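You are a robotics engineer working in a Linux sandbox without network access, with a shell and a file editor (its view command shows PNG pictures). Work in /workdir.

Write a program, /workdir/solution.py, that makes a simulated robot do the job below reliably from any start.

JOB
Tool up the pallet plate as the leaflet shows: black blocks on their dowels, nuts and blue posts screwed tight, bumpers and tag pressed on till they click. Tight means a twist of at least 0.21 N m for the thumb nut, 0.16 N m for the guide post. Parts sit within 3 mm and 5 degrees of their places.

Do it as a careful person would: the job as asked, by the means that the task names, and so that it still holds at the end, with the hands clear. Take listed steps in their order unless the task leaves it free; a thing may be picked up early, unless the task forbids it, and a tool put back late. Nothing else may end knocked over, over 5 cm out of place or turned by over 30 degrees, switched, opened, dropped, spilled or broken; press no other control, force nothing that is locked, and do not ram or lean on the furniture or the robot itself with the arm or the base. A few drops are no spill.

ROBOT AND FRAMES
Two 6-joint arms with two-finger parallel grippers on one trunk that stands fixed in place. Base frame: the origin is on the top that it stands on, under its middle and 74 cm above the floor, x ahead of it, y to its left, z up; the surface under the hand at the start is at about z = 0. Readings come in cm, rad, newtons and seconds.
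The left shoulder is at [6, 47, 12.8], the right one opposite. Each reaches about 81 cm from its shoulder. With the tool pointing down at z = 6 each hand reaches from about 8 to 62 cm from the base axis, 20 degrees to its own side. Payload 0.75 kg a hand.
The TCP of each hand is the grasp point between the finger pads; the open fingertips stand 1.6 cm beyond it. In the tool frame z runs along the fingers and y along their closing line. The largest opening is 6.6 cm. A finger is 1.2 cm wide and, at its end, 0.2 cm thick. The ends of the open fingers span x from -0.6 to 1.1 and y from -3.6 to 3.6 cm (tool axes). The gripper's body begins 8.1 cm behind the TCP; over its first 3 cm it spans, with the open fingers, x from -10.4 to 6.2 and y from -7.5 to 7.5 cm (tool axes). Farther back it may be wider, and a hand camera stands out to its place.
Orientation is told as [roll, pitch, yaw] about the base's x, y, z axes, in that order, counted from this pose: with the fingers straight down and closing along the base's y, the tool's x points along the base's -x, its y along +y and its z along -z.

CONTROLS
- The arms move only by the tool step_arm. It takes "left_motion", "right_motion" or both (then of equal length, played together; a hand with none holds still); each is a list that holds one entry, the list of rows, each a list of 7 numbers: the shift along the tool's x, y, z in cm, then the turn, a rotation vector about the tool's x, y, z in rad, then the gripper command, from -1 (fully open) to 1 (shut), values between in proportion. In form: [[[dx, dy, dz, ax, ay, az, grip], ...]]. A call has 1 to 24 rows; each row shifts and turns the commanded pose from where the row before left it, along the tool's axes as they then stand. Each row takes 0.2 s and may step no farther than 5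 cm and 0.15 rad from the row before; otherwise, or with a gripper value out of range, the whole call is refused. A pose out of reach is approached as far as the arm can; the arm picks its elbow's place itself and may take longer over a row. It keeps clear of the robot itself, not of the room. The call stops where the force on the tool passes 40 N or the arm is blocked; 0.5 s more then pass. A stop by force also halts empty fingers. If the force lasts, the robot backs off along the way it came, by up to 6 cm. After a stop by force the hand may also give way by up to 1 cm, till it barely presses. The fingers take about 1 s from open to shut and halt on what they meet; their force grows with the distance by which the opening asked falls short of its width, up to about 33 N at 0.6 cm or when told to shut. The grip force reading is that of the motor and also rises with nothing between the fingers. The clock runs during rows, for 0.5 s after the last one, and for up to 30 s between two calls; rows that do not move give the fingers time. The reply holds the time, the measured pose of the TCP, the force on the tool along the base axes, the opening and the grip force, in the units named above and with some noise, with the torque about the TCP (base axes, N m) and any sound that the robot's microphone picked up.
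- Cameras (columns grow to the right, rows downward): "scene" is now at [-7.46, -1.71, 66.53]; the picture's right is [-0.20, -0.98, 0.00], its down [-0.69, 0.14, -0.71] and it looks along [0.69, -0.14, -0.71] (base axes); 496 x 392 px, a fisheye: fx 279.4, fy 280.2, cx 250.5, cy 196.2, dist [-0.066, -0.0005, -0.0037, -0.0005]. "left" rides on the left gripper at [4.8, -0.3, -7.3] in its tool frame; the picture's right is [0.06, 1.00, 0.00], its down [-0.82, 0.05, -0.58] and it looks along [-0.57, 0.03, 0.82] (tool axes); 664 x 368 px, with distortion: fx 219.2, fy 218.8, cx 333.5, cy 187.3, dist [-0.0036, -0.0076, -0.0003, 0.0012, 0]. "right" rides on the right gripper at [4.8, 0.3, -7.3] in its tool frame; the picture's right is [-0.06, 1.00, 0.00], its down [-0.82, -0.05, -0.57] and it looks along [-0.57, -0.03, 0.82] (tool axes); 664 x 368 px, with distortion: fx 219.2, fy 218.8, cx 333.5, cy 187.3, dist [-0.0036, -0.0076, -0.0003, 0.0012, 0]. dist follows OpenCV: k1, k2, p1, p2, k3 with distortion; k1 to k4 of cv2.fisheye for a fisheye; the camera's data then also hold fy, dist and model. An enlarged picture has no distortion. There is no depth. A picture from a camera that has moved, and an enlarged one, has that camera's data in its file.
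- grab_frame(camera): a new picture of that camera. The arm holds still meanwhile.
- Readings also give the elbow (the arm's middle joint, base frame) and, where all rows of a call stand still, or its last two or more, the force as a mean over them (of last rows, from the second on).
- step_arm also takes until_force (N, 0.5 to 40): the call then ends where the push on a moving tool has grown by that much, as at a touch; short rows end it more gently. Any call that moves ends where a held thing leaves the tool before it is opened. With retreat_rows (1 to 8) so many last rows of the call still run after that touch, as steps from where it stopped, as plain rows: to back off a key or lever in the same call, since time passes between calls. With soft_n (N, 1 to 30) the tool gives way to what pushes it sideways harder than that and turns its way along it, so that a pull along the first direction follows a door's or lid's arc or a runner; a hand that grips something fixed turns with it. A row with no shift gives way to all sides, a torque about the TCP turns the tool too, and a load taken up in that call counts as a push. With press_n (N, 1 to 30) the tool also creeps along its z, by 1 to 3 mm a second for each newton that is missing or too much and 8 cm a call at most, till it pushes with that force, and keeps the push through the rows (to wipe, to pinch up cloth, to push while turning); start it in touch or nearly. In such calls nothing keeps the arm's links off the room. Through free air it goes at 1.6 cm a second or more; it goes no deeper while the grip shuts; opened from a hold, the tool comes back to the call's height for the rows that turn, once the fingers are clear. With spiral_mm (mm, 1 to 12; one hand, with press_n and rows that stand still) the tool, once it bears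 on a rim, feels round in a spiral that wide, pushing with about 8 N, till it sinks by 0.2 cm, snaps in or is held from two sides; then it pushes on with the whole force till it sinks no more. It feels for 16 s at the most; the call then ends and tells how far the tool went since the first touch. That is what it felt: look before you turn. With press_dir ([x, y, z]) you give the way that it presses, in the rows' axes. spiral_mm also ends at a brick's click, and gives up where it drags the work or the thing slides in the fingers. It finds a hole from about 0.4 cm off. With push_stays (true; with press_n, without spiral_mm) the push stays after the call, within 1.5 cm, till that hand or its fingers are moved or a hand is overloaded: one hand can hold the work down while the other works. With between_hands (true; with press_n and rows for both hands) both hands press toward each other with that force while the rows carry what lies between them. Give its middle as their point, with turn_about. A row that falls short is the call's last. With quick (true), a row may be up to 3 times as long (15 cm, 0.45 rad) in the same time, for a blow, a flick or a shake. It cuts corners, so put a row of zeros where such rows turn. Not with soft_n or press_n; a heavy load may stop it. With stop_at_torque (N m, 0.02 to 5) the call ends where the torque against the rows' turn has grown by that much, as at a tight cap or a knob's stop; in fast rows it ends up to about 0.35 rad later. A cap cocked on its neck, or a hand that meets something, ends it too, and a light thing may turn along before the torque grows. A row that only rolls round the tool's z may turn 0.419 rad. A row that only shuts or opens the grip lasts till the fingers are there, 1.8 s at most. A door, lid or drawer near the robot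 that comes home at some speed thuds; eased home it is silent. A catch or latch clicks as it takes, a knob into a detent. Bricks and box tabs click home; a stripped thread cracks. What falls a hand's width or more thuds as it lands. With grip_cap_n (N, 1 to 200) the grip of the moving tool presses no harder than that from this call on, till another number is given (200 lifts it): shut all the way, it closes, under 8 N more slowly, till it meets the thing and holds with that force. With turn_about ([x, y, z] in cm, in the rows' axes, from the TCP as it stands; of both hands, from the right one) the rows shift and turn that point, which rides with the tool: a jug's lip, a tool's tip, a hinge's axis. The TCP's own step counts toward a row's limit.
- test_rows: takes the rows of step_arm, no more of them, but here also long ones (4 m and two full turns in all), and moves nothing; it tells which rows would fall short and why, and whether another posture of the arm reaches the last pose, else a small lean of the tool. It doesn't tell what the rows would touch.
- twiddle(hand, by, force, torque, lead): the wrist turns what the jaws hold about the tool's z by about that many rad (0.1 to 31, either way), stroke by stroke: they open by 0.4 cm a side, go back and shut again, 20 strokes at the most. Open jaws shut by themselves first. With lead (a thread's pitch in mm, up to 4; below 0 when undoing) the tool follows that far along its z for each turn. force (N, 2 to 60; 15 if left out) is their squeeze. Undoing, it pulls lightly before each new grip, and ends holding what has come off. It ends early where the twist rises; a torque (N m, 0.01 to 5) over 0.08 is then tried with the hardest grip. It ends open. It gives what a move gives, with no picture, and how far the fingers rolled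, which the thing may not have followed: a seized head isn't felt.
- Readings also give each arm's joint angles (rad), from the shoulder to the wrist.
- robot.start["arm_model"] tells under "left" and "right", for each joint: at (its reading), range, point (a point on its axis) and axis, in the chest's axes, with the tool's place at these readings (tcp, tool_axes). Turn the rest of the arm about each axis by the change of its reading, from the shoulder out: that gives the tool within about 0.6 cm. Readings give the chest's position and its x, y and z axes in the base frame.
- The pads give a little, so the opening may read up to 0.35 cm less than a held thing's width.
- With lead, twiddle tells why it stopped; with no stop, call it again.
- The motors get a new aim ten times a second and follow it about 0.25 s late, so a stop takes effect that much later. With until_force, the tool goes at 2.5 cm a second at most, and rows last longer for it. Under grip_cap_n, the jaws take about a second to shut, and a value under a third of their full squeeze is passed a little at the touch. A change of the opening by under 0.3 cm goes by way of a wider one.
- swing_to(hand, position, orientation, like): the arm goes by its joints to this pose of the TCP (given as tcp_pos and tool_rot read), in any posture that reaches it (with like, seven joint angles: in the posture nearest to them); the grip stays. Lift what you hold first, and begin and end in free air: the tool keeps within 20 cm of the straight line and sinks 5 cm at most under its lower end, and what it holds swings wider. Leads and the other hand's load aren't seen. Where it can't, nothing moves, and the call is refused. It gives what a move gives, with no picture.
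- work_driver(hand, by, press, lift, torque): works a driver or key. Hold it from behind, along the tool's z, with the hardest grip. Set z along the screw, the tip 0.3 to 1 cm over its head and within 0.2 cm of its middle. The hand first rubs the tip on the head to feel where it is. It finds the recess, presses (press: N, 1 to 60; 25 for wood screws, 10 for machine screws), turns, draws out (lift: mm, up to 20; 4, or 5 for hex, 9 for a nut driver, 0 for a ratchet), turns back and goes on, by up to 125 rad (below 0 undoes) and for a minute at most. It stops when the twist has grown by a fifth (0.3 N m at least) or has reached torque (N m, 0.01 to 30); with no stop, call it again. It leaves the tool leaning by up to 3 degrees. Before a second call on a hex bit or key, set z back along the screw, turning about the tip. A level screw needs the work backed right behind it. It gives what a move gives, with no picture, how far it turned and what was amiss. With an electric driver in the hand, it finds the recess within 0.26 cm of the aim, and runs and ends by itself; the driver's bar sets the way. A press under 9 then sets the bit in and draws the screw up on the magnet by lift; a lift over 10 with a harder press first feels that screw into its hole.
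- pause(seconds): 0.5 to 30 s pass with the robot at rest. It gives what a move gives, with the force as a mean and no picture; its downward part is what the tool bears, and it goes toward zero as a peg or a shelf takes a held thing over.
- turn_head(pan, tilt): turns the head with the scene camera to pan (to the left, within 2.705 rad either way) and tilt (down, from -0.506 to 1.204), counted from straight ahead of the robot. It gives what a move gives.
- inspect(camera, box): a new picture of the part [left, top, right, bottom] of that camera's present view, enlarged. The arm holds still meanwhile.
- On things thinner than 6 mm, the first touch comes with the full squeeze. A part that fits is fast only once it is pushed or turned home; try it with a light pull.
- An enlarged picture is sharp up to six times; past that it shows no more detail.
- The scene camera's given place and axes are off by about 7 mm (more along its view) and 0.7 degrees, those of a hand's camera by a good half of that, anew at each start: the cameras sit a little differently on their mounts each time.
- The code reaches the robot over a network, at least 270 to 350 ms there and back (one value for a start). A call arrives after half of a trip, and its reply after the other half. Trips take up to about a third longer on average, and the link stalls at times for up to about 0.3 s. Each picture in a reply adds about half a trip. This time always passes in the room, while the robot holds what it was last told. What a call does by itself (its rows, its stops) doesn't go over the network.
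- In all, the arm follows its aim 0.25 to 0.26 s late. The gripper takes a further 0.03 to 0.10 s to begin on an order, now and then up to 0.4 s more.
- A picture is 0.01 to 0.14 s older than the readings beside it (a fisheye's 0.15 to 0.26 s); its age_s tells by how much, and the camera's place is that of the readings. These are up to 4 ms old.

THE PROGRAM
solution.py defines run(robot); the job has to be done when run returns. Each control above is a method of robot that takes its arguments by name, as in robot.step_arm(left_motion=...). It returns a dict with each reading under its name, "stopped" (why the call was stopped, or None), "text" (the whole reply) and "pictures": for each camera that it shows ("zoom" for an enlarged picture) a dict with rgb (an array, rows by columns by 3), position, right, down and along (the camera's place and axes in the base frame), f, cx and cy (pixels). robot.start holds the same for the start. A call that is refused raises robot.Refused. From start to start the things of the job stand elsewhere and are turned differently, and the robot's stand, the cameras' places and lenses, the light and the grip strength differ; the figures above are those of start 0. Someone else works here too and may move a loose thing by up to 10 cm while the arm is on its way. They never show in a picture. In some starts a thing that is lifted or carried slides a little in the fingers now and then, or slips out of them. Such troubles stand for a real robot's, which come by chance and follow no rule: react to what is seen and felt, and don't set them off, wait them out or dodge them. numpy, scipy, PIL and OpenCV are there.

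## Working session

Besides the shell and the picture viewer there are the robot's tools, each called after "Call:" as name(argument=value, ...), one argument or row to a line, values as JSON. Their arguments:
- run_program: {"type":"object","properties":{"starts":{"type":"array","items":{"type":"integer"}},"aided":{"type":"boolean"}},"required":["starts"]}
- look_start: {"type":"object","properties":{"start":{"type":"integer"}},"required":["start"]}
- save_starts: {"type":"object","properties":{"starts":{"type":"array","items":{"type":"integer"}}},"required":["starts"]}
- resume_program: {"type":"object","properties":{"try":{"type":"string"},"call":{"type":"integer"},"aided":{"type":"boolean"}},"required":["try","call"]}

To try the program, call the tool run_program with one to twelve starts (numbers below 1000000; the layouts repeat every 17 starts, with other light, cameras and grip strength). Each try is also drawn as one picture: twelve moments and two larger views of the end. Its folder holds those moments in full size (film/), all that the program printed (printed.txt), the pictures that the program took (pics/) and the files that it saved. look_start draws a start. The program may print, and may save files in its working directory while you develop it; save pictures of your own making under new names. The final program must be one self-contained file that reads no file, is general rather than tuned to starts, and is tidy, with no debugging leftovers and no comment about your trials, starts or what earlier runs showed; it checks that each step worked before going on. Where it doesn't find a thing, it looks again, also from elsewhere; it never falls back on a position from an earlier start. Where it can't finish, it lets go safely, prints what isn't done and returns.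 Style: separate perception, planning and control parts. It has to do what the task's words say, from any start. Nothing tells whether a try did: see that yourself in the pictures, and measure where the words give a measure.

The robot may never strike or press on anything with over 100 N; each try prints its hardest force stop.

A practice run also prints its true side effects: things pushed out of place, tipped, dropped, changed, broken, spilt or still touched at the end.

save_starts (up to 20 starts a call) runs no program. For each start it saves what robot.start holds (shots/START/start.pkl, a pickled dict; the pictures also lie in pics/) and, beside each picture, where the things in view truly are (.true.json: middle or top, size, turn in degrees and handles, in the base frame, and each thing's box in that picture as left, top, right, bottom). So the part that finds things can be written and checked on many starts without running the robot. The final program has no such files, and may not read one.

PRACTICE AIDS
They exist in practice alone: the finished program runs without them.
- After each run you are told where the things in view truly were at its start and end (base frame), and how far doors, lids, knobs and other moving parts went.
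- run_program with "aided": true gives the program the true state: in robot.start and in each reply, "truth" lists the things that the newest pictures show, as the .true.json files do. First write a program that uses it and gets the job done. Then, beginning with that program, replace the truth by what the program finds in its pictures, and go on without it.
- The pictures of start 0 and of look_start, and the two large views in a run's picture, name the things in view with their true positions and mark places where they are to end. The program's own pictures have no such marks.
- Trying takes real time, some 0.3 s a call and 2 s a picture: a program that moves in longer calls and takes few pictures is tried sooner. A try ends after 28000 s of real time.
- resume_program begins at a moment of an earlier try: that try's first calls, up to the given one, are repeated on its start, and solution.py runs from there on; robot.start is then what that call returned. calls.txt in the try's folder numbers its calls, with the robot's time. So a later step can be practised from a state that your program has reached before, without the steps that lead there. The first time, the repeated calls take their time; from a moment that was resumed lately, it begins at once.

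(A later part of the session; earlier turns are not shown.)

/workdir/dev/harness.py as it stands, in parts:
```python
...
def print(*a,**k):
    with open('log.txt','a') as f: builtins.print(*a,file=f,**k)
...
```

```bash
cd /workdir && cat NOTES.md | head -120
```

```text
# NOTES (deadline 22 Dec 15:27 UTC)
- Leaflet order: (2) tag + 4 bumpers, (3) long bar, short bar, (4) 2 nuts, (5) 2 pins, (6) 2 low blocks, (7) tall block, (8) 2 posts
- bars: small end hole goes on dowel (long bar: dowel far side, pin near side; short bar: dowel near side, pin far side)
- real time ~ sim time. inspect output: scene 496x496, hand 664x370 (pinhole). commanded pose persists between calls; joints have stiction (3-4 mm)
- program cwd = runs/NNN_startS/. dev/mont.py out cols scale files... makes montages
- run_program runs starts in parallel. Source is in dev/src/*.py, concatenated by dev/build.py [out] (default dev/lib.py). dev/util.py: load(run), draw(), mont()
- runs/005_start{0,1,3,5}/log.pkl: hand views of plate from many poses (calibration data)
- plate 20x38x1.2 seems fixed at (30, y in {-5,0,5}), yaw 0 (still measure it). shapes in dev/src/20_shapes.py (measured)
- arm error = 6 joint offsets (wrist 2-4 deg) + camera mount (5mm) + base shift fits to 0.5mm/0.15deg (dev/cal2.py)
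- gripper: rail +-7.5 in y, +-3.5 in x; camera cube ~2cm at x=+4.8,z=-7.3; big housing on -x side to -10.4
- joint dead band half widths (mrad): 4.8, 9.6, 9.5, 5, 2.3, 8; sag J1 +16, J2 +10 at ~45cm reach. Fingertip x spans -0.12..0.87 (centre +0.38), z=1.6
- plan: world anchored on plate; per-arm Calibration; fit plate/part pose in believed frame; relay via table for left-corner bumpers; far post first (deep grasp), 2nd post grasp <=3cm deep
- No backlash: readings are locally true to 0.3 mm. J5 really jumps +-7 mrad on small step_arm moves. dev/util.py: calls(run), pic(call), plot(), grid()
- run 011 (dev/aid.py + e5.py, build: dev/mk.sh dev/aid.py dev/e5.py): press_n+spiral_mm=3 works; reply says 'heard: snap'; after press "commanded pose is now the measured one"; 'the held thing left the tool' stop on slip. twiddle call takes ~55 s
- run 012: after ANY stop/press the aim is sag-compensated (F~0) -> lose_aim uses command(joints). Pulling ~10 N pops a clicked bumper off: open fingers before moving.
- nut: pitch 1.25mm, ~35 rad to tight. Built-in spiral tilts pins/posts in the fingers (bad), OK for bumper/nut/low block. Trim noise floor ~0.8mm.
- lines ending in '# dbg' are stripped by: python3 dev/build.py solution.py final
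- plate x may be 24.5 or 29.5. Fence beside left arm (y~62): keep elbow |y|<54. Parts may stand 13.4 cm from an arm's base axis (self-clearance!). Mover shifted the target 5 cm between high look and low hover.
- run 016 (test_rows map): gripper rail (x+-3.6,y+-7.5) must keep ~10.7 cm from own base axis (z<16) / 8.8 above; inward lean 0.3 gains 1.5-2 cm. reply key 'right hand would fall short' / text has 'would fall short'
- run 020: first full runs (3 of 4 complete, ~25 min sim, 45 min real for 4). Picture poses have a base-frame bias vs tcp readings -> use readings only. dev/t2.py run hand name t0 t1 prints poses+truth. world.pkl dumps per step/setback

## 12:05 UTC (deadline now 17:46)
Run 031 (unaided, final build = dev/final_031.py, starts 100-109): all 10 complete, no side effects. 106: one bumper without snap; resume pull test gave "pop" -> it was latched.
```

```bash
cd /workdir && ls runs/030_start10; cat dev/lg.sh dev/sum.sh dev/mk.sh; du -sh runs; ls -la runs/030_start10 | head -20
```

```text
calls.txt
film.png
fit009.jpg
fit010.jpg
fit011.jpg
fit012.jpg
fit013.jpg
fit014.jpg
fit015.jpg
fit017.jpg
fit018.jpg
fit019.jpg
fit020.jpg
fit022.jpg
fit023.jpg
fit024.jpg
fit025.jpg
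fit026.jpg
fit027.jpg
fit028.jpg
fit030.jpg
fit031.jpg
fit032.jpg
fit033.jpg
fit035.jpg
fit036.jpg
fit037.jpg
fit038.jpg
fit039.jpg
fit040.jpg
fit041.jpg
fit042.jpg
fit044.jpg
fit045.jpg
fit046.jpg
fit047.jpg
fit048.jpg
fit049.jpg
fit050.jpg
fit052.jpg
fit053.jpg
fit054.jpg
fit055.jpg
fit056.jpg
fit057.jpg
fit058.jpg
fit060.jpg
fit061.jpg
fit062.jpg
fit063.jpg
fit064.jpg
fit065.jpg
fit066.jpg
fit067.jpg
fit069.jpg
fit070.jpg
fit071.jpg
fit072.jpg
fit073.jpg
fit074.jpg
fit075.jpg
fit076.jpg
fit078.jpg
fit079.jpg
fit080.jpg
fit081.jpg
fit082.jpg
fit083.jpg
fit084.jpg
fit085.jpg
fit087.jpg
fit088.jpg
fit089.jpg
fit090.jpg
fit092.jpg
fit093.jpg
fit094.jpg
fit095.jpg
fit096.jpg
fit097.jpg
fit098.jpg
fit099.jpg
fit101.jpg
fit102.jpg
fit103.jpg
fit104.jpg
fit105.jpg
fit107.jpg
fit108.jpg
fit109.jpg
fit110.jpg
fit111.jpg
fit112.jpg
fit114.jpg
fit115.jpg
fit116.jpg
fit117.jpg
fit118.jpg
fit119.jpg
fit120.jpg
fit121.jpg
fit123.jpg
fit124.jpg
fit125.jpg
fit126.jpg
fit127.jpg
fit128.jpg
fit129.jpg
fit130.jpg
fit132.jpg
fit133.jpg
fit134.jpg
fit135.jpg
fit136.jpg
fit137.jpg
fit138.jpg
fit139.jpg
fit141.jpg
fit142.jpg
fit143.jpg
fit144.jpg
fit145.jpg
fit146.jpg
fit147.jpg
fit148.jpg
fit149.jpg
fit151.jpg
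fit152.jpg
fit153.jpg
fit154.jpg
fit155.jpg
fit156.jpg
fit158.jpg
fit159.jpg
fit160.jpg
fit161.jpg
fit162.jpg
fit163.jpg
fit164.jpg
fit165.jpg
fit167.jpg
fit168.jpg
fit169.jpg
fit170.jpg
fit171.jpg
fit172.jpg
fit173.jpg
fit174.jpg
fit176.jpg
fit177.jpg
fit178.jpg
fit179.jpg
fit180.jpg
fit181.jpg
fit182.jpg
fit183.jpg
fit185.jpg
fit186.jpg
fit187.jpg
fit188.jpg
fit189.jpg
fit190.jpg
fit192.jpg
fit193.jpg
fit194.jpg
fit195.jpg
fit196.jpg
fit197.jpg
fit198.jpg
fit199.jpg
fit200.jpg
fit201.jpg
fit202.jpg
fit204.jpg
fit329.jpg
fit330.jpg
fit331.jpg
fit334.jpg
fit335.jpg
fit336.jpg
fit338.jpg
fit339.jpg
fit340.jpg
fit341.jpg
fit342.jpg
fit343.jpg
fit344.jpg
fit346.jpg
fit347.jpg
fit348.jpg
fit349.jpg
fit350.jpg
fit351.jpg
fit352.jpg
fit354.jpg
fit355.jpg
fit356.jpg
fit357.jpg
fit358.jpg
fit359.jpg
fit360.jpg
fit361.jpg
fit363.jpg
fit364.jpg
fit365.jpg
fit366.jpg
fit367.jpg
fit368.jpg
fit369.jpg
fit370.jpg
log.txt
printed.txt
solution.py
world.pkl
#!/bin/bash
# usage: lg.sh RUN_startS  -> the log of the last step, terse
awk '/^==/{b=""} {b=b"\n"$0} END{print b}' /workdir/runs/$1/log.txt | grep -vE "^ +(sink|\?|track|grasp)|#[0-9]+ (held|plate|target|examine)|every row is in reach" | sed 's/np.float64//g; s/array//g' | cut -c1-${3:-200} | head -${2:-40}
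#!/bin/bash
# usage: sum.sh RUN  -> one line per start: taps per step, setbacks
for d in /workdir/runs/$1_start*; do echo -n "${d##*_}: "; awk '/^==/{if(k)printf "%s%d ",k,n; k=substr($2,1,2); n=0; next} / tap /{n++} /^A setback/{sub("A setback: ",""); if($0!=last)printf "{%s %s} ",k,substr($0,1,70); else printf "{.} "; last=$0} /clear way/{printf "<clear> "} /seek \[./{printf "<%s> ",$2} /Traceback/{printf "CRASH "} /heard: (pop|.*thud|.*crack)/{printf "<%s> ",$NF} /^UNDONE/{printf "%s%d | %s",k,n,$0}' $d/log.txt | sed 's/<\[\]> //g'; echo; done
#!/bin/bash
# usage: mk.sh files... -> solution.py = lib + harness + files
cd /workdir; python3 dev/build.py; cat dev/lib.py dev/harness.py "$@" > solution.py; python3 -m py_compile solution.py
1.8G	runs
total 8688
drwxr-xr-x   2 agent agent   12288 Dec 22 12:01 .
drwxr-xr-x 133 agent agent    4096 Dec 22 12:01 ..
-rw-r--r--   1 agent agent   30717 Jan  1  1970 calls.txt
-rw-r--r--   1 agent agent 1517321 Jan  1  1970 film.png
-rw-r--r--   1 agent agent   22669 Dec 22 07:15 fit009.jpg
-rw-r--r--   1 agent agent   25282 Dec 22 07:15 fit010.jpg
-rw-r--r--   1 agent agent   27175 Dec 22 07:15 fit011.jpg
-rw-r--r--   1 agent agent   29250 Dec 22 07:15 fit012.jpg
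-rw-r--r--   1 agent agent   31128 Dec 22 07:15 fit013.jpg
-rw-r--r--   1 agent agent   23650 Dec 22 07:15 fit014.jpg
-rw-r--r--   1 agent agent   29657 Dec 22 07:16 fit015.jpg
-rw-r--r--   1 agent agent   26701 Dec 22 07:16 fit017.jpg
-rw-r--r--   1 agent agent   26093 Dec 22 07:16 fit018.jpg
-rw-r--r--   1 agent agent   29448 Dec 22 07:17 fit019.jpg
-rw-r--r--   1 agent agent   27475 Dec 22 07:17 fit020.jpg
-rw-r--r--   1 agent agent   26278 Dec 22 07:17 fit022.jpg
-rw-r--r--   1 agent agent   24639 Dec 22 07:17 fit023.jpg
-rw-r--r--   1 agent agent   28016 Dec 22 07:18 fit024.jpg
-rw-r--r--   1 agent agent   27115 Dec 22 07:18 fit025.jpg
```

```bash
cd /workdir && cat > dev/tight.py <<'EOF'
import re, glob, numpy as np, sys
rows=[]
for f in sorted(sum((glob.glob(f'runs/{p}_start*/log.txt') for p in sys.argv[1:]),[])):
    for n,block in enumerate(open(f).read().split('\n== ')[1:]):
        kind=block.split()[0]
        t=[(np.array(m[0].split(),float),float(m[1])) for m in re.findall(r'tighten \[(.*?)\] idle (\S+)',block,re.S)]
        if t: rows.append((f.split('/')[1],kind,t))
for kind,lim in (('nut',0.294),('post',0.224)):
    R=[r for r in rows if r[1]==kind]
    print(kind,len(R),'most',np.percentile([max(t[0].max() for t in r[2]) for r in R],[0,2,10,50,90,100]).round(2),'idle',np.percentile([r[2][-1][1] for r in R],[0,10,50,90,100]).round(2))
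    for r in R:
        if max(t[0].max() for t in r[2])<lim+0.005:
            print(r[0],round(r[2][-1][1],2))
            for t in r[2][-3:]: print('    ',t[0][-12:])
EOF
python3 dev/tight.py '02[3-9]' 030
```

```text
nut 71 most [0.26 0.26 0.3  0.34 0.41 0.46] idle [0.11 0.12 0.14 0.17 0.2 ]
023_start41 0.14
     [0.   0.21 0.27 0.25 0.14 0.25 0.06]
     [0.   0.07 0.21 0.2  0.26 0.14 0.21 0.06 0.03]
     [0.   0.02 0.15 0.19 0.19 0.11 0.09 0.16]
023_start49 0.18
     [0.   0.12 0.26 0.18 0.18 0.2  0.13]
     [ 0.    0.1   0.24  0.13  0.14 -0.03  0.15]
     [0.   0.02 0.17 0.17 0.06 0.01 0.08]
027_start5 0.17
     [ 0.    0.2   0.17  0.05 -0.19  0.21  0.26 -0.02  0.09  0.09 -0.13]
029_start1 0.2
     [ 0.07  0.21  0.25  0.26  0.22  0.08  0.09  0.28  0.23  0.19 -0.01  0.22]
     [0.   0.27 0.26 0.15 0.02 0.13]
     [0.   0.21 0.19 0.15 0.05 0.04]
029_start5 0.17
     [0.   0.26 0.14 0.24 0.14 0.24]
     [ 0.    0.17  0.11  0.07 -0.03  0.15]
     [0.   0.28 0.23 0.02 0.04 0.2 ]
post 56 most [0.24 0.25 0.26 0.3  0.4  0.57] idle [0.07 0.1  0.13 0.16 0.2 ]
```

```bash
cd /workdir && cat dev/src/25_world.py | sed -n 1,260p
```

```text
# ======================================================================================
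# The world: how the parts are handled, the leaflet's steps, and where everything is
# ======================================================================================

@dataclass(frozen=True)
class Handling:
    """How a kind of part is held and fastened."""
    holds: tuple            # heights of the TCP above the part's foot, the best first
    aside: float            # of the part's axis along the tool's x, where the pads have their middle
    period: float           # the turn after which the part fits again; 0 if it is round
    entry: float            # height above its seat at which it meets its peg or hole
    rest: float = 0.0       # height above its seat down to which it slides freely
    fastening: str = "set"  # or "click" or "screw"
    tight: float = 0.0      # the twist that the job asks for, in N m

    @property
    def engaged(self):
        """The height above its seat below which it is surely on its peg or in its hole."""
        return min(self.rest + 0.45, (self.rest + self.entry) / 2)


HANDLING = {
    "tag": Handling((1.87,), 0.3, 0, 0.69, 0.25, "click"),
    "bumper": Handling((2.05,), 0.3, 0, 1.18, 0.55, "click"),
    "long bar": Handling((2.1, 2.9), 0.2, 2 * np.pi, 3.46),
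    "short bar": Handling((2.1, 2.9), 0.2, 2 * np.pi, 3.46),
    "nut": Handling((1.95,), 0.05, 0, 1.26, 0.75, "screw", 0.21),
    "pin": Handling((3.3,), 0.3, 0, 1.57),
    "low block": Handling((2.4, 3.0), 0.2, np.pi, 1.02),
    "tall block": Handling((7.2, 8.6), 0.0, np.pi, 1.02),
    "post": Handling((8.6, 12.0), 0.05, 0, 1.35, 0.55, "screw", 0.16),
}
THREAD_PITCH = 0.125

# A stance is given by quarter turns as for Tipped. These are the ones into which a part may fall.
UPRIGHT, LYING, ON_WIDE_FACE, UPSIDE_DOWN = (0, 0), (0, 1), (1, 1), (0, 2)
FALLS = {"tag": [LYING, UPSIDE_DOWN], "bumper": [LYING, UPSIDE_DOWN], "nut": [LYING, UPSIDE_DOWN], "pin": [LYING],
         "low block": [LYING, ON_WIDE_FACE], "tall block": [LYING, ON_WIDE_FACE], "post": [LYING, UPSIDE_DOWN]}

STEEL, BLOCKS, BARS = ("nut", "pin"), ("low block", "tall block"), ("long bar", "short bar")
SLABS, WALLS = ("plate", "post holder"), ("trunk", "fence", "back wall")

# The leaflet's steps in their order: each part's seat in the plate's frame.
STEPS = (
    [("tag", upright(*TAG_PEG))]
    + [("bumper", upright(*corner)) for corner in CORNERS]
    + [("long bar", upright(*LONG_STUD)), ("short bar", upright(*SHORT_STUD, yaw=np.pi))]
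    + [("nut", upright(*LONG_STUD, 2.2)), ("nut", upright(*SHORT_STUD, 2.2))]
    + [("pin", upright(-5.55, LONG_STUD[1], 0.63)), ("pin", upright(4.4, SHORT_STUD[1], 0.63))]
    + [("low block", upright(*place, yaw=np.pi / 2)) for place in LOW_BLOCKS]
    + [("tall block", upright(*TALL_BLOCK))]
    + [("post", upright(*place)) for place in POST_STUDS])


@cache
def form_of(kind, stance):
    """The shape and the handling of a thing in a stance."""
    if stance == UPRIGHT:
        return SHAPES[kind], HANDLING.get(kind)
    shape = Tipped(SHAPES[kind], *stance)
    period = 0 if stance == UPSIDE_DOWN else np.pi if kind == "low block" else 2 * np.pi
    return shape, Handling((max(1.87, 0.75 * shape.height),), 0.3, period, 0)


@dataclass(eq=False)
class Thing:
    kind: str
    pose: np.ndarray = None
    stance: tuple = UPRIGHT
    doubtful: bool = False  # it may have fallen, and has not been examined since
    touched: bool = False
    mounted: bool = False
    failed_grips: list = field(default_factory=list)
    barred_grips: list = field(default_factory=list)

    @property
    def shape(self):
        return form_of(self.kind, self.stance)[0]

    @property
    def handling(self):
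        return form_of(self.kind, self.stance)[1]

    @property
    def place(self):
        return self.pose[:3, 3]

    @property
    def has_fallen(self):
        return self.stance != UPRIGHT or tilt_of(self.pose) > 0.04

    @property
    def was_real(self):
        return self.touched or not self.doubtful

    def apart(self, other):
        return np.linalg.norm(self.place[:2] - other.place[:2])

    def righted(self, grip):
        """The stance that a fallen part gets when the side toward which a grip leans is turned up,
        and the frame of that stance in the present one."""
        spins, tips = self.stance
        stance = (spins, tips - 1) if tips > 1 else UPRIGHT
        turn = min(turns(self.handling.period), key=lambda turn: grip[:2, 2] @ (np.cos(turn), np.sin(turn)))
        return stance, upright(0, 0, 0, turn) @ self.shape.inner @ inverse(form_of(self.kind, stance)[0].inner)


def fallen_forms(kind):
    """A part of this kind in each stance that it may have after a fall."""
    return [Thing(kind, stance=stance, doubtful=True) for stance in [UPRIGHT] + FALLS.get(kind, [])]


def placed(things):
    return [(thing.shape, thing.pose) for thing in things]


class World:
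    """What is known of the bench: the plate's pose, the parts, and the things to stay clear of."""

    def __init__(self):
        self.plate = None
        self.parts = []
        self.fixtures = []
        self.lost = []

    def furnish(self, plate, shoulders):
        self.plate = plate
        self.fixtures = [Thing(kind, plate @ upright(*place, -PLATE_TOP)) for kind, place in FURNITURE.items()]
        self.fixtures += [Thing("arm foot", upright(*shoulder[:2])) for shoulder in shoulders]
        self.fixtures.append(Thing("trunk", np.eye(4)))

    def fixture(self, kind):
        return next(thing for thing in self.fixtures if thing.kind == kind)

    def on_bench(self, points):
        local = apply(inverse(self.plate), points)[..., :2]
        return np.all((local > BENCH[0] + 1.5) & (local < BENCH[1] - 1.5), axis=-1)

    def level(self, place):
        """The height of what a part would stand on there."""
        bars = [part for part in self.parts if part.mounted and part.kind in BARS]
        for thing in [*bars, *map(self.fixture, SLABS)]:
            slab = thing.shape.solids[0]
            if slab.distance(apply(inverse(thing.pose), [(*place[:2], thing.place[2] + 0.4)]))[0] < 0:
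                return slab.profile[-1, 1] + PLATE_TOP * thing.mounted
        return 0.0

    def loose(self, kind):
        return [part for part in self.parts if part.kind == kind and not part.mounted]

    def shortfall(self, kind):
        return sum(wanted == kind for wanted, _ in STEPS) - sum(part.kind == kind for part in self.parts)

    def undone(self):
        return STEPS[sum(part.mounted for part in self.parts):]

    def next_seat(self, kind):
        return next(self.plate @ place for wanted, place in self.undone() + STEPS if wanted == kind)

    def is_on_thread(self, part):
        """Whether a part has been put on the stud onto which it is to be screwed."""
        offset = part.place - self.next_seat(part.kind)[:3, 3]
        return (part.handling.fastening == "screw" and np.linalg.norm(offset[:2]) < 0.8
                and offset[2] < part.handling.engaged)

    def missing(self):
        return [kind for kind in HANDLING if self.shortfall(kind) > 0]

    def forms(self, kind):
        """What a part of this kind may look like: it stands upright, unless one is missing that a hand has touched."""
        if self.shortfall(kind) > 0 and any(part.kind == kind and part.touched for part in self.lost):
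            return fallen_forms(kind)
        return [Thing(kind)]

    def credible(self, part):
        """Whether a part may be where it seems to be. One that may have fallen is not where a close
        look has found none, nor in a fixture; a steel one does not lie far from where it was lost."""
        if not part.doubtful:
            return self.on_bench(part.place)
        lost = [other for other in self.lost if other.kind == part.kind]
        fixtures = placed(thing for thing in self.fixtures if thing.kind not in SLABS)
        return (self.on_bench(part.place) and not overlaps(part.shape, part.pose, fixtures)
                and not any(other.doubtful and part.apart(other) < 1.5 for other in lost)
                and (part.kind not in STEEL or part.stance != LYING or any(part.apart(other) < 14 for other in lost)))

    def note(self, found):
        """Takes in the parts found in one picture. A part that is new though none of its kind is
        missing has been moved there from nearby, or else is doubtful."""
        found, unmatched = list(found), [part for part in self.parts if not part.mounted]
        pairs = [(new, old) for new in found for old in unmatched if new.kind == old.kind]
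        for new, old in sorted(pairs, key=lambda pair: pair[0].apart(pair[1])):
            if new in found and old in unmatched and new.apart(old) < (2.5 if self.shortfall(new.kind) > 0 else 12):
                if not (new.has_fallen or old.has_fallen):
                    old.pose = new.pose
                found.remove(new)
                unmatched.remove(old)
        for new in found:
            self.parts.append(replace(new, doubtful=new.doubtful or self.shortfall(new.kind) <= 0))

    def lose(self, part):
        """Strikes a part off, and keeps in mind where it was last."""
        self.parts.remove(part)
        self.lost.append(part)

    def last_seen(self):
        """Where the missing parts were lost, the latest first."""
        return [part.place for part in self.lost[::-1] if part.was_real and part.kind in self.missing()]

    def widen_search(self):
        """Forgets where close looks have found nothing, and allows that any lost part may have fallen."""
        self.lost = [replace(part, doubtful=False, touched=True) for part in self.lost if part.was_real]

    def others(self, part=None, within=25):
        """Shapes and poses of the parts that may hide some of this one."""
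        return placed(other for other in self.parts if other is not part and (part is None or other.apart(part) < within))

    def assembly(self):
        """The plate with all that is mounted on it, in the plate's frame."""
        return Group([(PLATE, np.eye(4))]
                     + [(part.shape, inverse(self.plate) @ part.pose) for part in self.parts if part.mounted])

    def targets(self, shape, seat):
        """The pegs, or else the holes, that a part meets at its seat: as one shape, and its pose."""
        def met(pieces, pose):
            tops = [(*piece.at, piece.profile[-1, 1]) for piece in pieces]
            spots = apply(inverse(seat) @ pose, tops)
            return [piece for piece, spot in zip(pieces, spots)
                    if spot[2] > 0.3 and shape.distance(np.array([[*spot[:2], 0.7]]))[0] < 0]

        for part in self.parts:
            if part.mounted and part.shape.marks and not met(PLATE.solids, self.plate):
                if holes := met(part.shape.marks, part.pose):
                    return Shape([], holes), part.pose
        return Shape(met(PLATE.solids, self.plate)), self.plate

    def spots(self, step, near):
        """A grid of places on the bench in front of the robot, those near a place first."""
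        grid = np.moveaxis(np.mgrid[step // 2:64:step, -64:65:step, 0:1], 0, -1).reshape(-1, 3).astype(float)
        grid = grid[self.on_bench(grid)]
        return grid[np.argsort(np.linalg.norm(grid[:, :2] - near[:2], axis=1))]


def cloud_of(things):
    return np.vstack([apply(thing.pose, thing.shape.cloud) for thing in things])
```

```bash
cd /workdir && cat dev/src/75_calibrate.py; cat dev/src/30_edges.py; cat dev/harness.py
```

```text
class Head:
    PIVOT, REACH, HEIGHT, LOWEST = np.array([-18.5, 0]), 9.5, 65, 1.2

    def __init__(self, robot):
        self.robot = robot
        self.lens = View(robot.start["pictures"]["scene"])

    def look(self, place, span):
        """An enlarged picture that takes in so many cm about a place."""
        x, y = np.array(place[:2]) - self.PIVOT
        ahead, below = np.hypot(x, y) - self.REACH, self.HEIGHT - place[2]
        down = np.arctan2(below, ahead)
        self.robot.turn_head(pan=float(np.arctan2(y, x)), tilt=float(min(down, self.LOWEST)))
        middle = self.lens.centre + (0, self.lens.focal * max(down - self.LOWEST, 0))
        half = self.lens.focal * np.arctan2(span / 2, np.hypot(ahead, below)) / 1.19
        box = np.clip([middle - half, middle + half], 0, self.lens.size).round().astype(int)
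        return View(self.robot.inspect(camera="scene", box=box.ravel().tolist())["pictures"]["zoom"])


def calibrate(arm, plate):
    """Learns where the tool and its camera truly are, from the fingers and the plate as the camera sees them."""
    calibration = arm.calibration
    stations = [(-3, 9, 17, 0), (-2, 13, 17, -1.57), (-2, 5, 11, 0.87), (-1, 4, 10, -0.87), (-9, 17, 17, -0.7),
                (-5, 6, 16, -0.3), (-4, 12, 15, -1.1), (-3, 7, 12, 0.4), (-6, 10, 14, -0.5), (-2, 9, 13, 0.2)]
    for x, y, z, yaw in stations:
        arm.swing(arm.joints_for(plate @ tool_at(x, arm.side * y, z - PLATE_TOP, arm.side * yaw)))
        arm.settle()
        if calibration.seat is None:
            view = arm.look([215, 85, 455, 215])
            view.pose, view.blind = calibration.mount, np.zeros_like(view.blind)
            seat, score = find_fingers(view, arm.opening)
            if score > 0.6:
                calibration.seat = seat
                refit(calibration)
            print("fingers", seat, round(score, 2))  # dbg
        view, known = arm.look([60, 0, 604, 300]), len(calibration.sightings)
        spread = np.r_[[1.1] * 3, [0.05] * 3] * max(0.4 ** known, 0.2)
        fit = find_plate(view, plate, spread, view.pose, 25 if known else 60)
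        print("station", fit and (round(fit.score, 2), fit.count))  # dbg
        if fit and fit.score > 0.35:
            calibration.add_sighting(arm.joints, plate @ inverse(fit.pose) @ view.pose, fit.information)
            refit(calibration)
        if len(calibration.sightings) >= 5 and calibration.seat is not None:
            return
    raise Setback(f"the {arm.hand} hand's camera does not make out the plate")


# ======================================================================================
# Perception: pictures, and shapes fitted to their edges
# ======================================================================================

class View:
    """An undistorted picture. `read` is its camera's pose as told, `pose` as believed."""

    def __init__(self, picture):
        self.rgb = picture["rgb"]
        self.focal = picture["f"]
        self.centre = np.array([picture["cx"], picture["cy"]], float)
        self.read = np.eye(4)
        axes = np.c_[picture["right"], picture["down"], picture["along"]]
        self.read[:3, :3] = Rotation.from_matrix(axes).as_matrix()
        self.read[:3, 3] = picture["position"]
        self.pose = self.read.copy()
        self.size = np.array(self.rgb.shape[1::-1])
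        self.blind = np.zeros(self.rgb.shape[:2], np.uint8)
        self._slopes = self._streaks = None

    @property
    def eye(self):
        return self.pose[:3, 3]

    @property
    def slopes(self):
        """The colours' slopes along columns and rows, with the dark tones stretched."""
        if self._slopes is None:
            image = cv2.GaussianBlur(np.sqrt(self.rgb.astype(np.float32) + 12) * 22, (0, 0), 0.6)
            self._slopes = [cv2.Scharr(image, -1, *order, scale=1 / 32) for order in ((1, 0), (0, 1))]
        return self._slopes

    @property
    def streaks(self):
        """For eight directions of its normal, how clearly an edge passes near each pixel."""
        if self._streaks is None:
            by_column, by_row = self.slopes
            xx, xy, yy = (np.mean(a * b, axis=2) for a, b in
                          ((by_column, by_column), (by_column, by_row), (by_row, by_row)))
            across = [np.sqrt(np.maximum(c * c * xx + 2 * c * s * xy + s * s * yy, 0))
                      for c, s in ((np.cos(a), np.sin(a)) for a in np.arange(8, dtype=np.float32) * np.pi / 8)]
            self._streaks = np.empty((8, *xx.shape), np.float32)
            for k in range(8):
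                clean = np.maximum(across[k] - 1.2 * across[(k + 4) % 8], 0) ** 2
                self._streaks[k] = cv2.GaussianBlur(clean / (clean + 3.5 ** 2), (0, 0), 0.8)
            self._streaks -= 0.7 * cv2.blur(self._streaks.mean(axis=0), (15, 15))
            self._streaks[:, self.blind > 0] = 0
        return self._streaks

    def project(self, points):
        local = apply(inverse(self.pose), points)
        return self.focal * local[..., :2] / np.maximum(local[..., 2:], 0.1) + self.centre

    def rays(self, pixels):
        flat = (np.asarray(pixels, float) - self.centre) / self.focal
        return np.concatenate([flat, np.ones_like(flat[..., :1])], axis=-1) @ self.pose[:3, :3].T

    def on_level(self, pixels, height):
        rays = self.rays(pixels)
        return self.eye + rays * (height - self.eye[2]) / np.minimum(rays[..., 2:], -1e-3)

    def sees(self, pixels, border=3):
        inside = np.all((pixels >= border) & (pixels < self.size - 1 - border), axis=-1)
        column, row = np.moveaxis(np.clip(np.round(pixels), 0, self.size - 1).astype(int), -1, 0)
        return inside & (self.blind[row, column] == 0)


def sample(image, pixels):
    """The image's values at a two-dimensional array of places."""
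    return cv2.remap(image, pixels.astype(np.float32), None, cv2.INTER_LINEAR, borderMode=cv2.BORDER_REPLICATE)


class Edges:
    """A shape's visible outline in a view, with the picture's edges that lie near each point of it."""

    SPACING = 2.5
    FAINT = 2.5

    def __init__(self, view, shape, pose, others, reach):
        self.view = view
        points, tangents, owners = shape.outline(apply(inverse(pose), view.eye), view.focal, self.SPACING)
        world = apply(pose, points)
        pixels = view.project(world)
        seen = view.sees(pixels)
        seen[seen] = ~hidden(view.eye, world[seen], others)
        self.points, self.owners, self.pixels = points[seen], owners[seen], pixels[seen]
        along = unit(view.project(apply(pose, self.points + 0.01 * tangents[seen])) - self.pixels)
        self.normals = np.c_[-along[:, 1], along[:, 0]]
        steps = np.arange(-reach - 1, reach + 2.0)
        self.offsets = np.zeros((len(self.points), len(steps) - 2))
        self.strengths = np.zeros_like(self.offsets)
        if len(self.points):
            self._search(steps, along)

    def _search(self, steps, along):
        places = self.pixels[:, None] + steps[:, None] * self.normals[:, None]
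        by_column, by_row = (sample(slope, places) for slope in self.view.slopes)
        across, aside = (np.linalg.norm(by_column * way[:, None, :1] + by_row * way[:, None, 1:], axis=2) / 3 ** 0.5
                         for way in (self.normals, along))
        before, here, after = across[:, :-2], across[:, 1:-1], across[:, 2:]
        peak = (here > before) & (here >= after) & self.view.sees(places[:, 1:-1], 0)
        self.offsets = steps[1:-1] + 0.5 * (before - after) / np.minimum(before - 2 * here + after, -1e-6)
        clean = np.maximum(here - 1.2 * aside[:, 1:-1], 0)
        self.strengths = peak * clean ** 2 / (clean ** 2 + self.FAINT ** 2)

    def match(self, pose, blur):
        """For each point, with the shape at this pose: how far the edge lies off it, and how surely."""
        moved = np.sum((self.view.project(apply(pose, self.points)) - self.pixels) * self.normals, axis=1)
        gaps = np.clip(self.offsets - moved[:, None], -99, 99)
        weights = self.strengths * np.exp(-0.5 * (gaps / blur) ** 2)
        total = weights.sum(axis=1)
        return np.sum(weights * gaps, axis=1) / np.maximum(total, 1e-9), total / (total + 0.3), weights.max(axis=1)

    def rates(self, pose, pivot):
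        """How the points move along their normals with a twist of the shape about the pivot."""
        world = apply(pose, self.points)
        local = apply(inverse(self.view.pose), world)
        depth = np.maximum(local[:, 2:], 0.1)
        push = np.hstack([self.normals, -np.sum(self.normals * local[:, :2] / depth, axis=1, keepdims=True)])
        push = push * self.view.focal / depth @ self.view.pose[:3, :3].T @ pivot[:3, :3]
        return np.hstack([push, cross(apply(inverse(pivot), world), push)])


@dataclass
class Fit:
    pose: np.ndarray
    score: float
    count: int
    information: np.ndarray
    edges: list = field(repr=False)


def fit_shape(views, shape, pose, spread, pivot=None, others=(), reach=6):
    """Moves a shape from `pose` onto the edges of the views. `spread` tells how far it is expected
    to move along and about the pivot's axes, `reach` how many pixels off it may be."""
    pivot = pose if pivot is None else pivot
    local = inverse(pivot) @ pose
    prior = np.diag(1 / np.square(spread))
    twist = np.zeros(6)
    information = np.zeros((6, 6))
    while True:
        edges = [Edges(view, shape, pose, others, int(reach) + 1) for view in views]
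        all_rates = [edge.rates(pose, pivot @ from_twist(twist)) for edge in edges]
        for blur in np.geomspace(max(reach / 2, 0.9), max(reach / 5, 0.7), 6):
            information, pull = np.zeros((6, 6)), np.zeros(6)
            for edge, rates in zip(edges, all_rates):
                gaps, sureness, _ = edge.match(pose, blur)
                weighted = rates.T * sureness / (2 * blur) ** 2
                information += weighted @ rates
                pull += weighted @ gaps
            step = np.linalg.solve(information + prior, pull - prior @ twist)
            twist = twist_of(from_twist(twist) @ from_twist(step))
            pose = pivot @ from_twist(twist) @ local
        if reach <= 2:
            break
        reach = max(reach / 2, 2)
    agreement = np.concatenate([edge.match(pose, 0.8)[2] for edge in edges])
    return Fit(pose, agreement.mean() if len(agreement) else 0.0, len(agreement), information, edges)


def slide(view, pixels, normals, reach):
    """How well an outline lies on the view's edges for each shift of up to `reach` pixels."""
    total = np.zeros((2 * reach + 1, 2 * reach + 1), np.float32)
    directions = np.round(np.arctan2(normals[:, 1], normals[:, 0]) * 8 / np.pi).astype(int) % 8
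    width, height = view.size.tolist()
    streaks, span = view.streaks, len(total)
    for (column, row), direction in zip((np.round(pixels).astype(int) - reach).tolist(), directions.tolist()):
        left, top = max(column, 0), max(row, 0)
        right, bottom = min(column + span, width), min(row + span, height)
        if left < right and top < bottom:
            total[top - row:bottom - row, left - column:right - column] += streaks[direction, top:bottom, left:right]
    return total / max(len(pixels), 1)


def summits(scores, count, apart=7):
    """The highest local maxima of a map made by `slide`: their shifts and scores."""
    rows, columns = np.nonzero(scores == cv2.dilate(scores, np.ones((apart, apart))))
    best = np.argsort(-scores[rows, columns])[:count]
    return np.c_[columns, rows][best] - len(scores) // 2, scores[rows, columns][best]


def trace(view, shape, pose):
    """A shape's outline in a view, inside the picture or not: pixels, normals and owners."""
    points, tangents, owners = shape.outline(apply(inverse(pose), view.eye), view.focal, 3)
    pixels = view.project(apply(pose, points))
    along = unit(view.project(apply(pose, points + 0.01 * tangents)) - pixels)
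    return pixels, np.c_[-along[:, 1], along[:, 0]], owners


def match_pattern(view, shape, pose, spread, pivot, reach):
    """Poses, best first, at which a shape's many small pieces all lie on something like them."""
    pixels, normals, owners = trace(view, shape, pose)
    pieces = shape.solids + shape.marks
    middles, maps = [], []
    for index in np.unique(owners):
        middle = apply(pose, pieces[index].middle)
        place = view.project(middle)
        if pieces[index].reach < 3 and np.all(np.abs(place - view.size / 2) < view.size / 2 + reach / 2):
            middles.append(middle)
            maps.append(slide(view, pixels[owners == index], normals[owners == index], reach))
    if len(maps) < 3:
        return []
    middles = np.array(middles)
    places = view.project(middles)

    def moved(twist):
        return view.project(apply(pivot @ from_twist(twist) @ inverse(pivot), middles)) - places

    def rates_at(twist):
        return np.stack([(moved(twist + step) - moved(twist)) / 1e-3 for step in 1e-3 * np.eye(6)], axis=2) * spread

    rates = rates_at(np.zeros(6))
    peaks = [summits(scores, 5) for scores in maps]
    owner = np.concatenate([np.full(len(shifts), k) for k, (shifts, _) in enumerate(peaks)])
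    shifts, heights = (np.concatenate(column) for column in zip(*peaks))
    first, second = np.nonzero(owner[:, None] < owner)
    design = np.concatenate([rates[owner[first]], rates[owner[second]]], axis=1)
    gram = design @ design.transpose(0, 2, 1) + 4 * np.eye(4)
    guesses = (design.transpose(0, 2, 1) @ np.linalg.solve(gram, np.c_[shifts[first], shifts[second]][..., None]))[..., 0]
    misses = np.linalg.norm(np.einsum("pak,gk->gpa", rates[owner], guesses) - shifts, axis=2)
    votes = np.sum(heights * np.exp(-0.5 * (misses / 4) ** 2), axis=1) - 0.02 * np.sum(guesses ** 2, axis=1)
    results = []
    for guess in guesses[np.argsort(-votes)[:25]]:
        for blur in (6, 4, 3, 2):
            gaps = shifts - moved(guess * spread)[owner]
            weights = np.maximum(heights, 0) * np.exp(-0.5 * np.sum(gaps ** 2, axis=1) / blur ** 2)
            design = rates_at(guess * spread)[owner]
            normal = np.einsum("p,pak,pal->kl", weights, design, design) + np.eye(6)
            guess = guess + np.linalg.solve(normal, np.einsum("p,pak,pa->k", weights, design, gaps) - guess)
        if all(np.abs(moved(guess * spread) - moved(other * spread)).max() > 4 for _, other in results):
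            results.append((weights.sum() - 0.02 * guess @ guess, guess))
    results.sort(key=lambda result: -result[0])
    return [pivot @ from_twist(guess * spread) @ inverse(pivot) @ pose for _, guess in results[:3]]
# dev-only helpers appended for experiments
import pickle, time as _time
np.set_printoptions(precision=3, suppress=True, linewidth=200)
import builtins,traceback
def print(*a,**k):
    with open('log.txt','a') as f: builtins.print(*a,file=f,**k)
def brief(t):
    for a,b in (('; the commanded pose is now the measured one','; RESET'),(' tool went since the first touch',' went'),('it sank and bears again, or is held from two sides','SANK'),(' (left hand)',''),(' (right hand)','')): t=t.replace(a,b)
    return t
class Rec:
    """Logs every call."""
    def __init__(s, robot, verbose=True):
        s._r=robot; s.start=robot.start; s.Refused=robot.Refused; s.n=0; s.verbose=verbose; s.truth={}; s.f=open('calls.pkl','wb')
        s._dump(('start',{},robot.start))
    def _dump(s,x):
        name,kw,r=x
        r=dict(r); r['pictures']={k:{a:(b if a!='rgb' else cv2.imencode('.png',b)[1]) for a,b in p.items()} for k,p in r.get('pictures',{}).items()}
        pickle.dump((name,kw,r),s.f); s.f.flush()
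    def __getattr__(s,name):
        def call(**kw):
            try: r=getattr(s._r,name)(**kw)
            except s.Refused as e: s._dump((name,kw,{'refused':str(e)})); print('   REFUSED',name,e); raise
            s.t=r.get('t',getattr(s,'t',0)); s.n+=1; s._dump((name,kw,r)); s.last=r
            known=('t:','left_','right_','chest','head','left joints','right joints','taken')
            extra=[l for l in r['text'].split('\n') if not l.startswith(known+('stops so far',)) and 'an f, cx' not in l]
            if s.verbose and (extra or r['stopped']): print('   [%d %s t=%s]'%(s.n,name,r.get('t')),r['stopped'] if not extra else '',brief(' | '.join(extra)))
            return r
        return call
_n=[0]
def show(name,view,fit,shape,guess,at=None,others=()):
    _n[0]+=1
    at=guess if at is None else at
    d=twist_of(pose_of(-at[:3,3])@fit.pose@inverse(guess)@pose_of(at[:3,3]))
    print('  #%d %s score %.2f n %d moved'%(_n[0],name,fit.score,fit.count),(d[:3]*10).round(1),np.degrees(d[3:]).round(1))
    img=np.ascontiguousarray(view.rgb[:,:,::-1]); e=Edges(view,shape,fit.pose,others,2)
    if len(e.points):
        for (x,y),s in zip(np.round(e.pixels).astype(int),e.match(fit.pose,0.8)[2]): img[y,x]=(0,255,0) if s>0.3 else (0,0,255)
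    cv2.putText(img,'%d %s %.2f'%(_n[0],name,fit.score),(4,16),0,0.55,(0,255,255),1,cv2.LINE_AA)
    cv2.imwrite('fit%03d.jpg'%_n[0],img,[1,92])
    with open('views.pkl','ab') as f: pickle.dump(dict(name=name,rgb=cv2.imencode('.png',view.rgb)[1],f=view.focal,centre=view.centre,pose=view.pose,blind=cv2.imencode('.png',view.blind)[1],fit=fit.pose,guess=guess,score=fit.score),f)
KINDS={'long nest bar':'long bar','short nest bar':'short bar','locating pin':'pin','low stop block':'low block','tall rest block':'tall block','thumb nut':'nut','guide post':'post','corner bumper':'bumper','data tag':'tag'}
def truth_list(r):
    t=r.get('truth') or []
    return t['things'] if isinstance(t,dict) else t
def keep(name,view):
    _n[0]+=1
    with open('views.pkl','ab') as f: pickle.dump(dict(name=name,rgb=cv2.imencode('.png',view.rgb)[1],f=view.focal,centre=view.centre,pose=view.pose,blind=cv2.imencode('.png',view.blind)[1],truth=truth_list(_robot[0].last),plate=_robot[1].world.plate),f)
_robot=[]
def dump(job):
    w=job.world
    with open('world.pkl','ab') as f: pickle.dump(dict(t=job.robot.t,n=job.robot.n,plate=w.plate,parts=[(p.kind,p.pose,p.mounted,p.stance) for p in w.parts],fixtures=[(p.kind,p.pose) for p in w.fixtures],cal=[h.arm.calibration.values for h in job.hands],joints=[h.arm.joints for h in job.hands]),f)
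def run(robot):
    robot=Rec(robot); _robot.append(robot); c0=_time.process_time()
    try:
        job=Job(robot); _robot.append(job); job.work(); job.finish(); undone=job.world.undone(); print('UNDONE',[k for k,_ in undone],'t',robot.t,'cpu',round(_time.process_time()-c0))
    except Exception: print(traceback.format_exc())
```

```bash
cd /workdir && ls -la runs/*/views.pkl runs/*/calls.pkl 2>/dev/null | awk '{print $5, $9}' | tail -20; grep -n "def find_plate" -A 22 dev/src/40_find.py; grep -n "def find_seat" -A 32 dev/src/40_find.py; grep -n "class Group" -A 30 dev/src/20_shapes.py; grep -n "^def " dev/src/40_find.py dev/src/42_survey.py
```

```text
24351812 runs/021_start4/views.pkl
37333127 runs/022_start15/views.pkl
40824228 runs/023_start36/views.pkl
22796217 runs/023_start38/calls.pkl
16471965 runs/023_start38/views.pkl
2395197 runs/024_start51/calls.pkl
1498186 runs/025_start38/calls.pkl
37718138 runs/026_start11/views.pkl
13047092 runs/026_start12/calls.pkl
7352077 runs/026_start12/views.pkl
29468980 runs/026_start8/calls.pkl
22857747 runs/026_start8/views.pkl
33388596 runs/027_start1/views.pkl
27250362 runs/027_start38/calls.pkl
20639160 runs/027_start38/views.pkl
36336906 runs/027_start9/calls.pkl
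29092185 runs/027_start9/views.pkl
1405563 runs/028_start38/calls.pkl
40105653 runs/029_start2/views.pkl
40478249 runs/029_start28/views.pkl
21:def find_plate(view, pose, spread, pivot, reach):
22-    fits = [fit_shape([view], PLATE, guess, spread, pivot, reach=4)
23-            for guess in match_pattern(view, PLATE, pose, spread, pivot, reach)]
24-    return max(fits, key=merit, default=None)
25-
26-
27-def find_fingers(view, opening):
28-    """Where the hand's camera truly sits in the tool's frame, by the fingertips that it sees."""
29-    fingers = Fingers(opening)
30-    pixels, normals, _ = trace(view, fingers, np.eye(4))
31-    shifts, _ = summits(slide(view, pixels, normals, int(view.focal * 0.13)), 6, apart=11)
32-    guesses = [pose_of(view.pose[:3, :3] @ np.r_[shift * 10 / view.focal, depth])
33-               for shift in shifts for depth in (-0.4, 0.4)]
34-    spread = np.r_[[0.5] * 3, [1e-3] * 3]
35-    fit = max((fit_shape([view], fingers, guess, spread, reach=view.focal / 40) for guess in guesses),
36-              key=lambda fit: fit.score)
37-    return view.eye - fit.pose[:3, 3], fit.score
38-
39-
40-def candidates(view, shape, poses, reach, count):
41-    """The poses, slid level by up to `reach` cm from the given ones, that lie best on the edges,
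42-    each with its score."""
43-    found = []
121:def find_seat(wide, close, world, seat, targets, pose, held):
122-    """A seat as the hand's camera sees it: by the plate with all that is on it, and then by the
123-    seat's own pegs or holes, which are one shape with its pose."""
124-    def fitted(guess):
125-        return fit_shape([wide, close], assembly, guess @ inverse(pose) @ world.plate,
126-                         np.r_[0.2, 0.2, 0.12, [0.005] * 3], pose_of(seat[:3, 3]), [held], wide.focal / 50)
127-
128-    assembly = world.assembly()
129-    fit = max(map(fitted, [pose] + [guess for _, guess in candidates(close, targets, [pose], 0.6, 2)]), key=merit)
130-    if fit.score < 0.5:
131-        shifts = itertools.product(np.linspace(-0.24, 0.24, 5), np.linspace(-0.24, 0.24, 5), [0])
132-        fit = max(fit, *(fitted(shifted(pose, shift)) for shift in shifts), key=merit)
133-    show('plate', wide, fit, world.assembly(), world.plate, seat, [held])  # dbg
134-    screens = [held] + [(shape, place) for shape, place in world.others() if place is not pose]
135-    seat, pose = (fit.pose @ inverse(world.plate) @ it for it in (seat, pose))
136-    fit = fit_shape([close], targets, pose, np.r_[0.15, 0.15, 0.02, 1e-4, 1e-4, 0.003], seat, screens, close.focal / 70)
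137-    show('target', close, fit, targets, pose, seat, screens)  # dbg
138-    if fit.score > 0.4:
139-        seat = fit.pose @ inverse(pose) @ seat
140-    return upright(*seat[:3, 3], yaw_of(seat))
dev/src/40_find.py:7:def merit(fit):
dev/src/40_find.py:11:def all_round(fit):
dev/src/40_find.py:21:def find_plate(view, pose, spread, pivot, reach):
dev/src/40_find.py:27:def find_fingers(view, opening):
dev/src/40_find.py:40:def candidates(view, shape, poses, reach, count):
dev/src/40_find.py:53:def fit_standing(view, part, pose, others, reach):
dev/src/40_find.py:65:def find_standing(view, part, others, radius):
dev/src/40_find.py:83:def guess_stances(view, world, part):
dev/src/40_find.py:95:def weigh_stances(view, guesses, others):
dev/src/40_find.py:104:def find_held(view, shape, pose, tool):
dev/src/40_find.py:121:def find_seat(wide, close, world, seat, targets, pose, held):
dev/src/42_survey.py:3:def find_leaflet(view, plate):
dev/src/42_survey.py:13:def tints(view, bench):
dev/src/42_survey.py:35:def overlay(view, evidence, shape, pose, pixel):
dev/src/42_survey.py:54:def overlay_standing(view, world, evidence, form, pixel):
dev/src/42_survey.py:76:def convincing(fit, form, cover):
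dev/src/42_survey.py:82:def identify(view, world, forms, evidence, pixel, found):
dev/src/42_survey.py:99:def shows_whole(view, part):
dev/src/42_survey.py:103:def bench_pixels(view, world):
dev/src/42_survey.py:112:def screens(world, kinds, fallen):
dev/src/42_survey.py:119:def find_parts(view, world):
dev/src/42_survey.py:142:def refresh(view, world):
```

```bash
cd /workdir && awk 'length>120 {print NR": "$0}' solution.py; sed -n 1,24p solution.py
```

```text
681:         return placed(other for other in self.parts if other is not part and (part is None or other.apart(part) < within))
931:     guesses = (design.transpose(0, 2, 1) @ np.linalg.solve(gram, np.c_[shifts[first], shifts[second]][..., None]))[..., 0]
961:     outward = edges.normals * np.sign(np.sum(edges.normals * (edges.pixels - edges.pixels.mean(axis=0)), axis=1))[:, None]
1110:     odd = cv2.morphologyEx(np.uint8((slope > 3) | (np.abs(brightest - ground) > 0.15)), cv2.MORPH_CLOSE, np.ones((5, 5)))
1131:     _, score, _, corner = cv2.minMaxLoc(cv2.matchTemplate(around, pattern, cv2.TM_CCORR) - 4.0 * (inside[::-1, ::-1] == 0))
1174:             fit = fit_standing(view, form, pose, placed(found), 0.4 * view.focal / np.linalg.norm(middle - view.eye) + 2)
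1688:                 shown = (x > -0.38 * z) & (x < 0.02 * z) & ~hidden(apply(stand, mount), sights + (0, 0, 0.5), screens, 0.3)
1862:         rows = [[*twist_of(inverse(first) @ second).tolist(), grip_for(opening)] for first, second in zip(aims, aims[1:])]
2082:         way = planner.way(arm.goal, posture, max(arm.opening, opening or 0), self.part and (self.part.shape, self.grasp))
2219:         part.pose = upright(*part.place[:2], part.place[2] if 0 < part.place[2] - level < 1.5 else level, yaw_of(part.pose))
2430:             if fit.score > self.SURE and np.linalg.norm(fit.pose[:3, 3] - seat[:3, 3]) < 0.4 and tilt_of(fit.pose) < 0.08:
2503:         self.world.fixtures += [Thing("leaflet", fit.pose), Thing("leaflet stand", upright(*stand[:2, 3], 0, yaw_of(stand)))]
2627:             if any(unlikeness(spot, other) < 1 for other in tried) or planner.posture(planner.facing(raised(spot, 6))) is None:
"""Tools up the pallet plate as its leaflet shows.

The head camera finds the plate and the parts, and each arm is calibrated against the plate. Then,
in the leaflet's order, a hand fetches each part, measures how it holds it, taps it onto its peg,
and presses it home or screws it tight. A part that has moved, slipped or fallen is sought and
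taken anew.

Lengths are in cm and angles in rad; a pose is a 4 x 4 matrix. The file goes from geometry and the
things of the job through perception, planning and control to the job itself.
"""
import itertools
import re
from contextlib import suppress
from dataclasses import dataclass, field, replace
from functools import cache, cached_property, partial

import cv2
import numpy as np
from scipy.optimize import least_squares
from scipy.spatial.transform import Rotation

cv2.setNumThreads(1)
```

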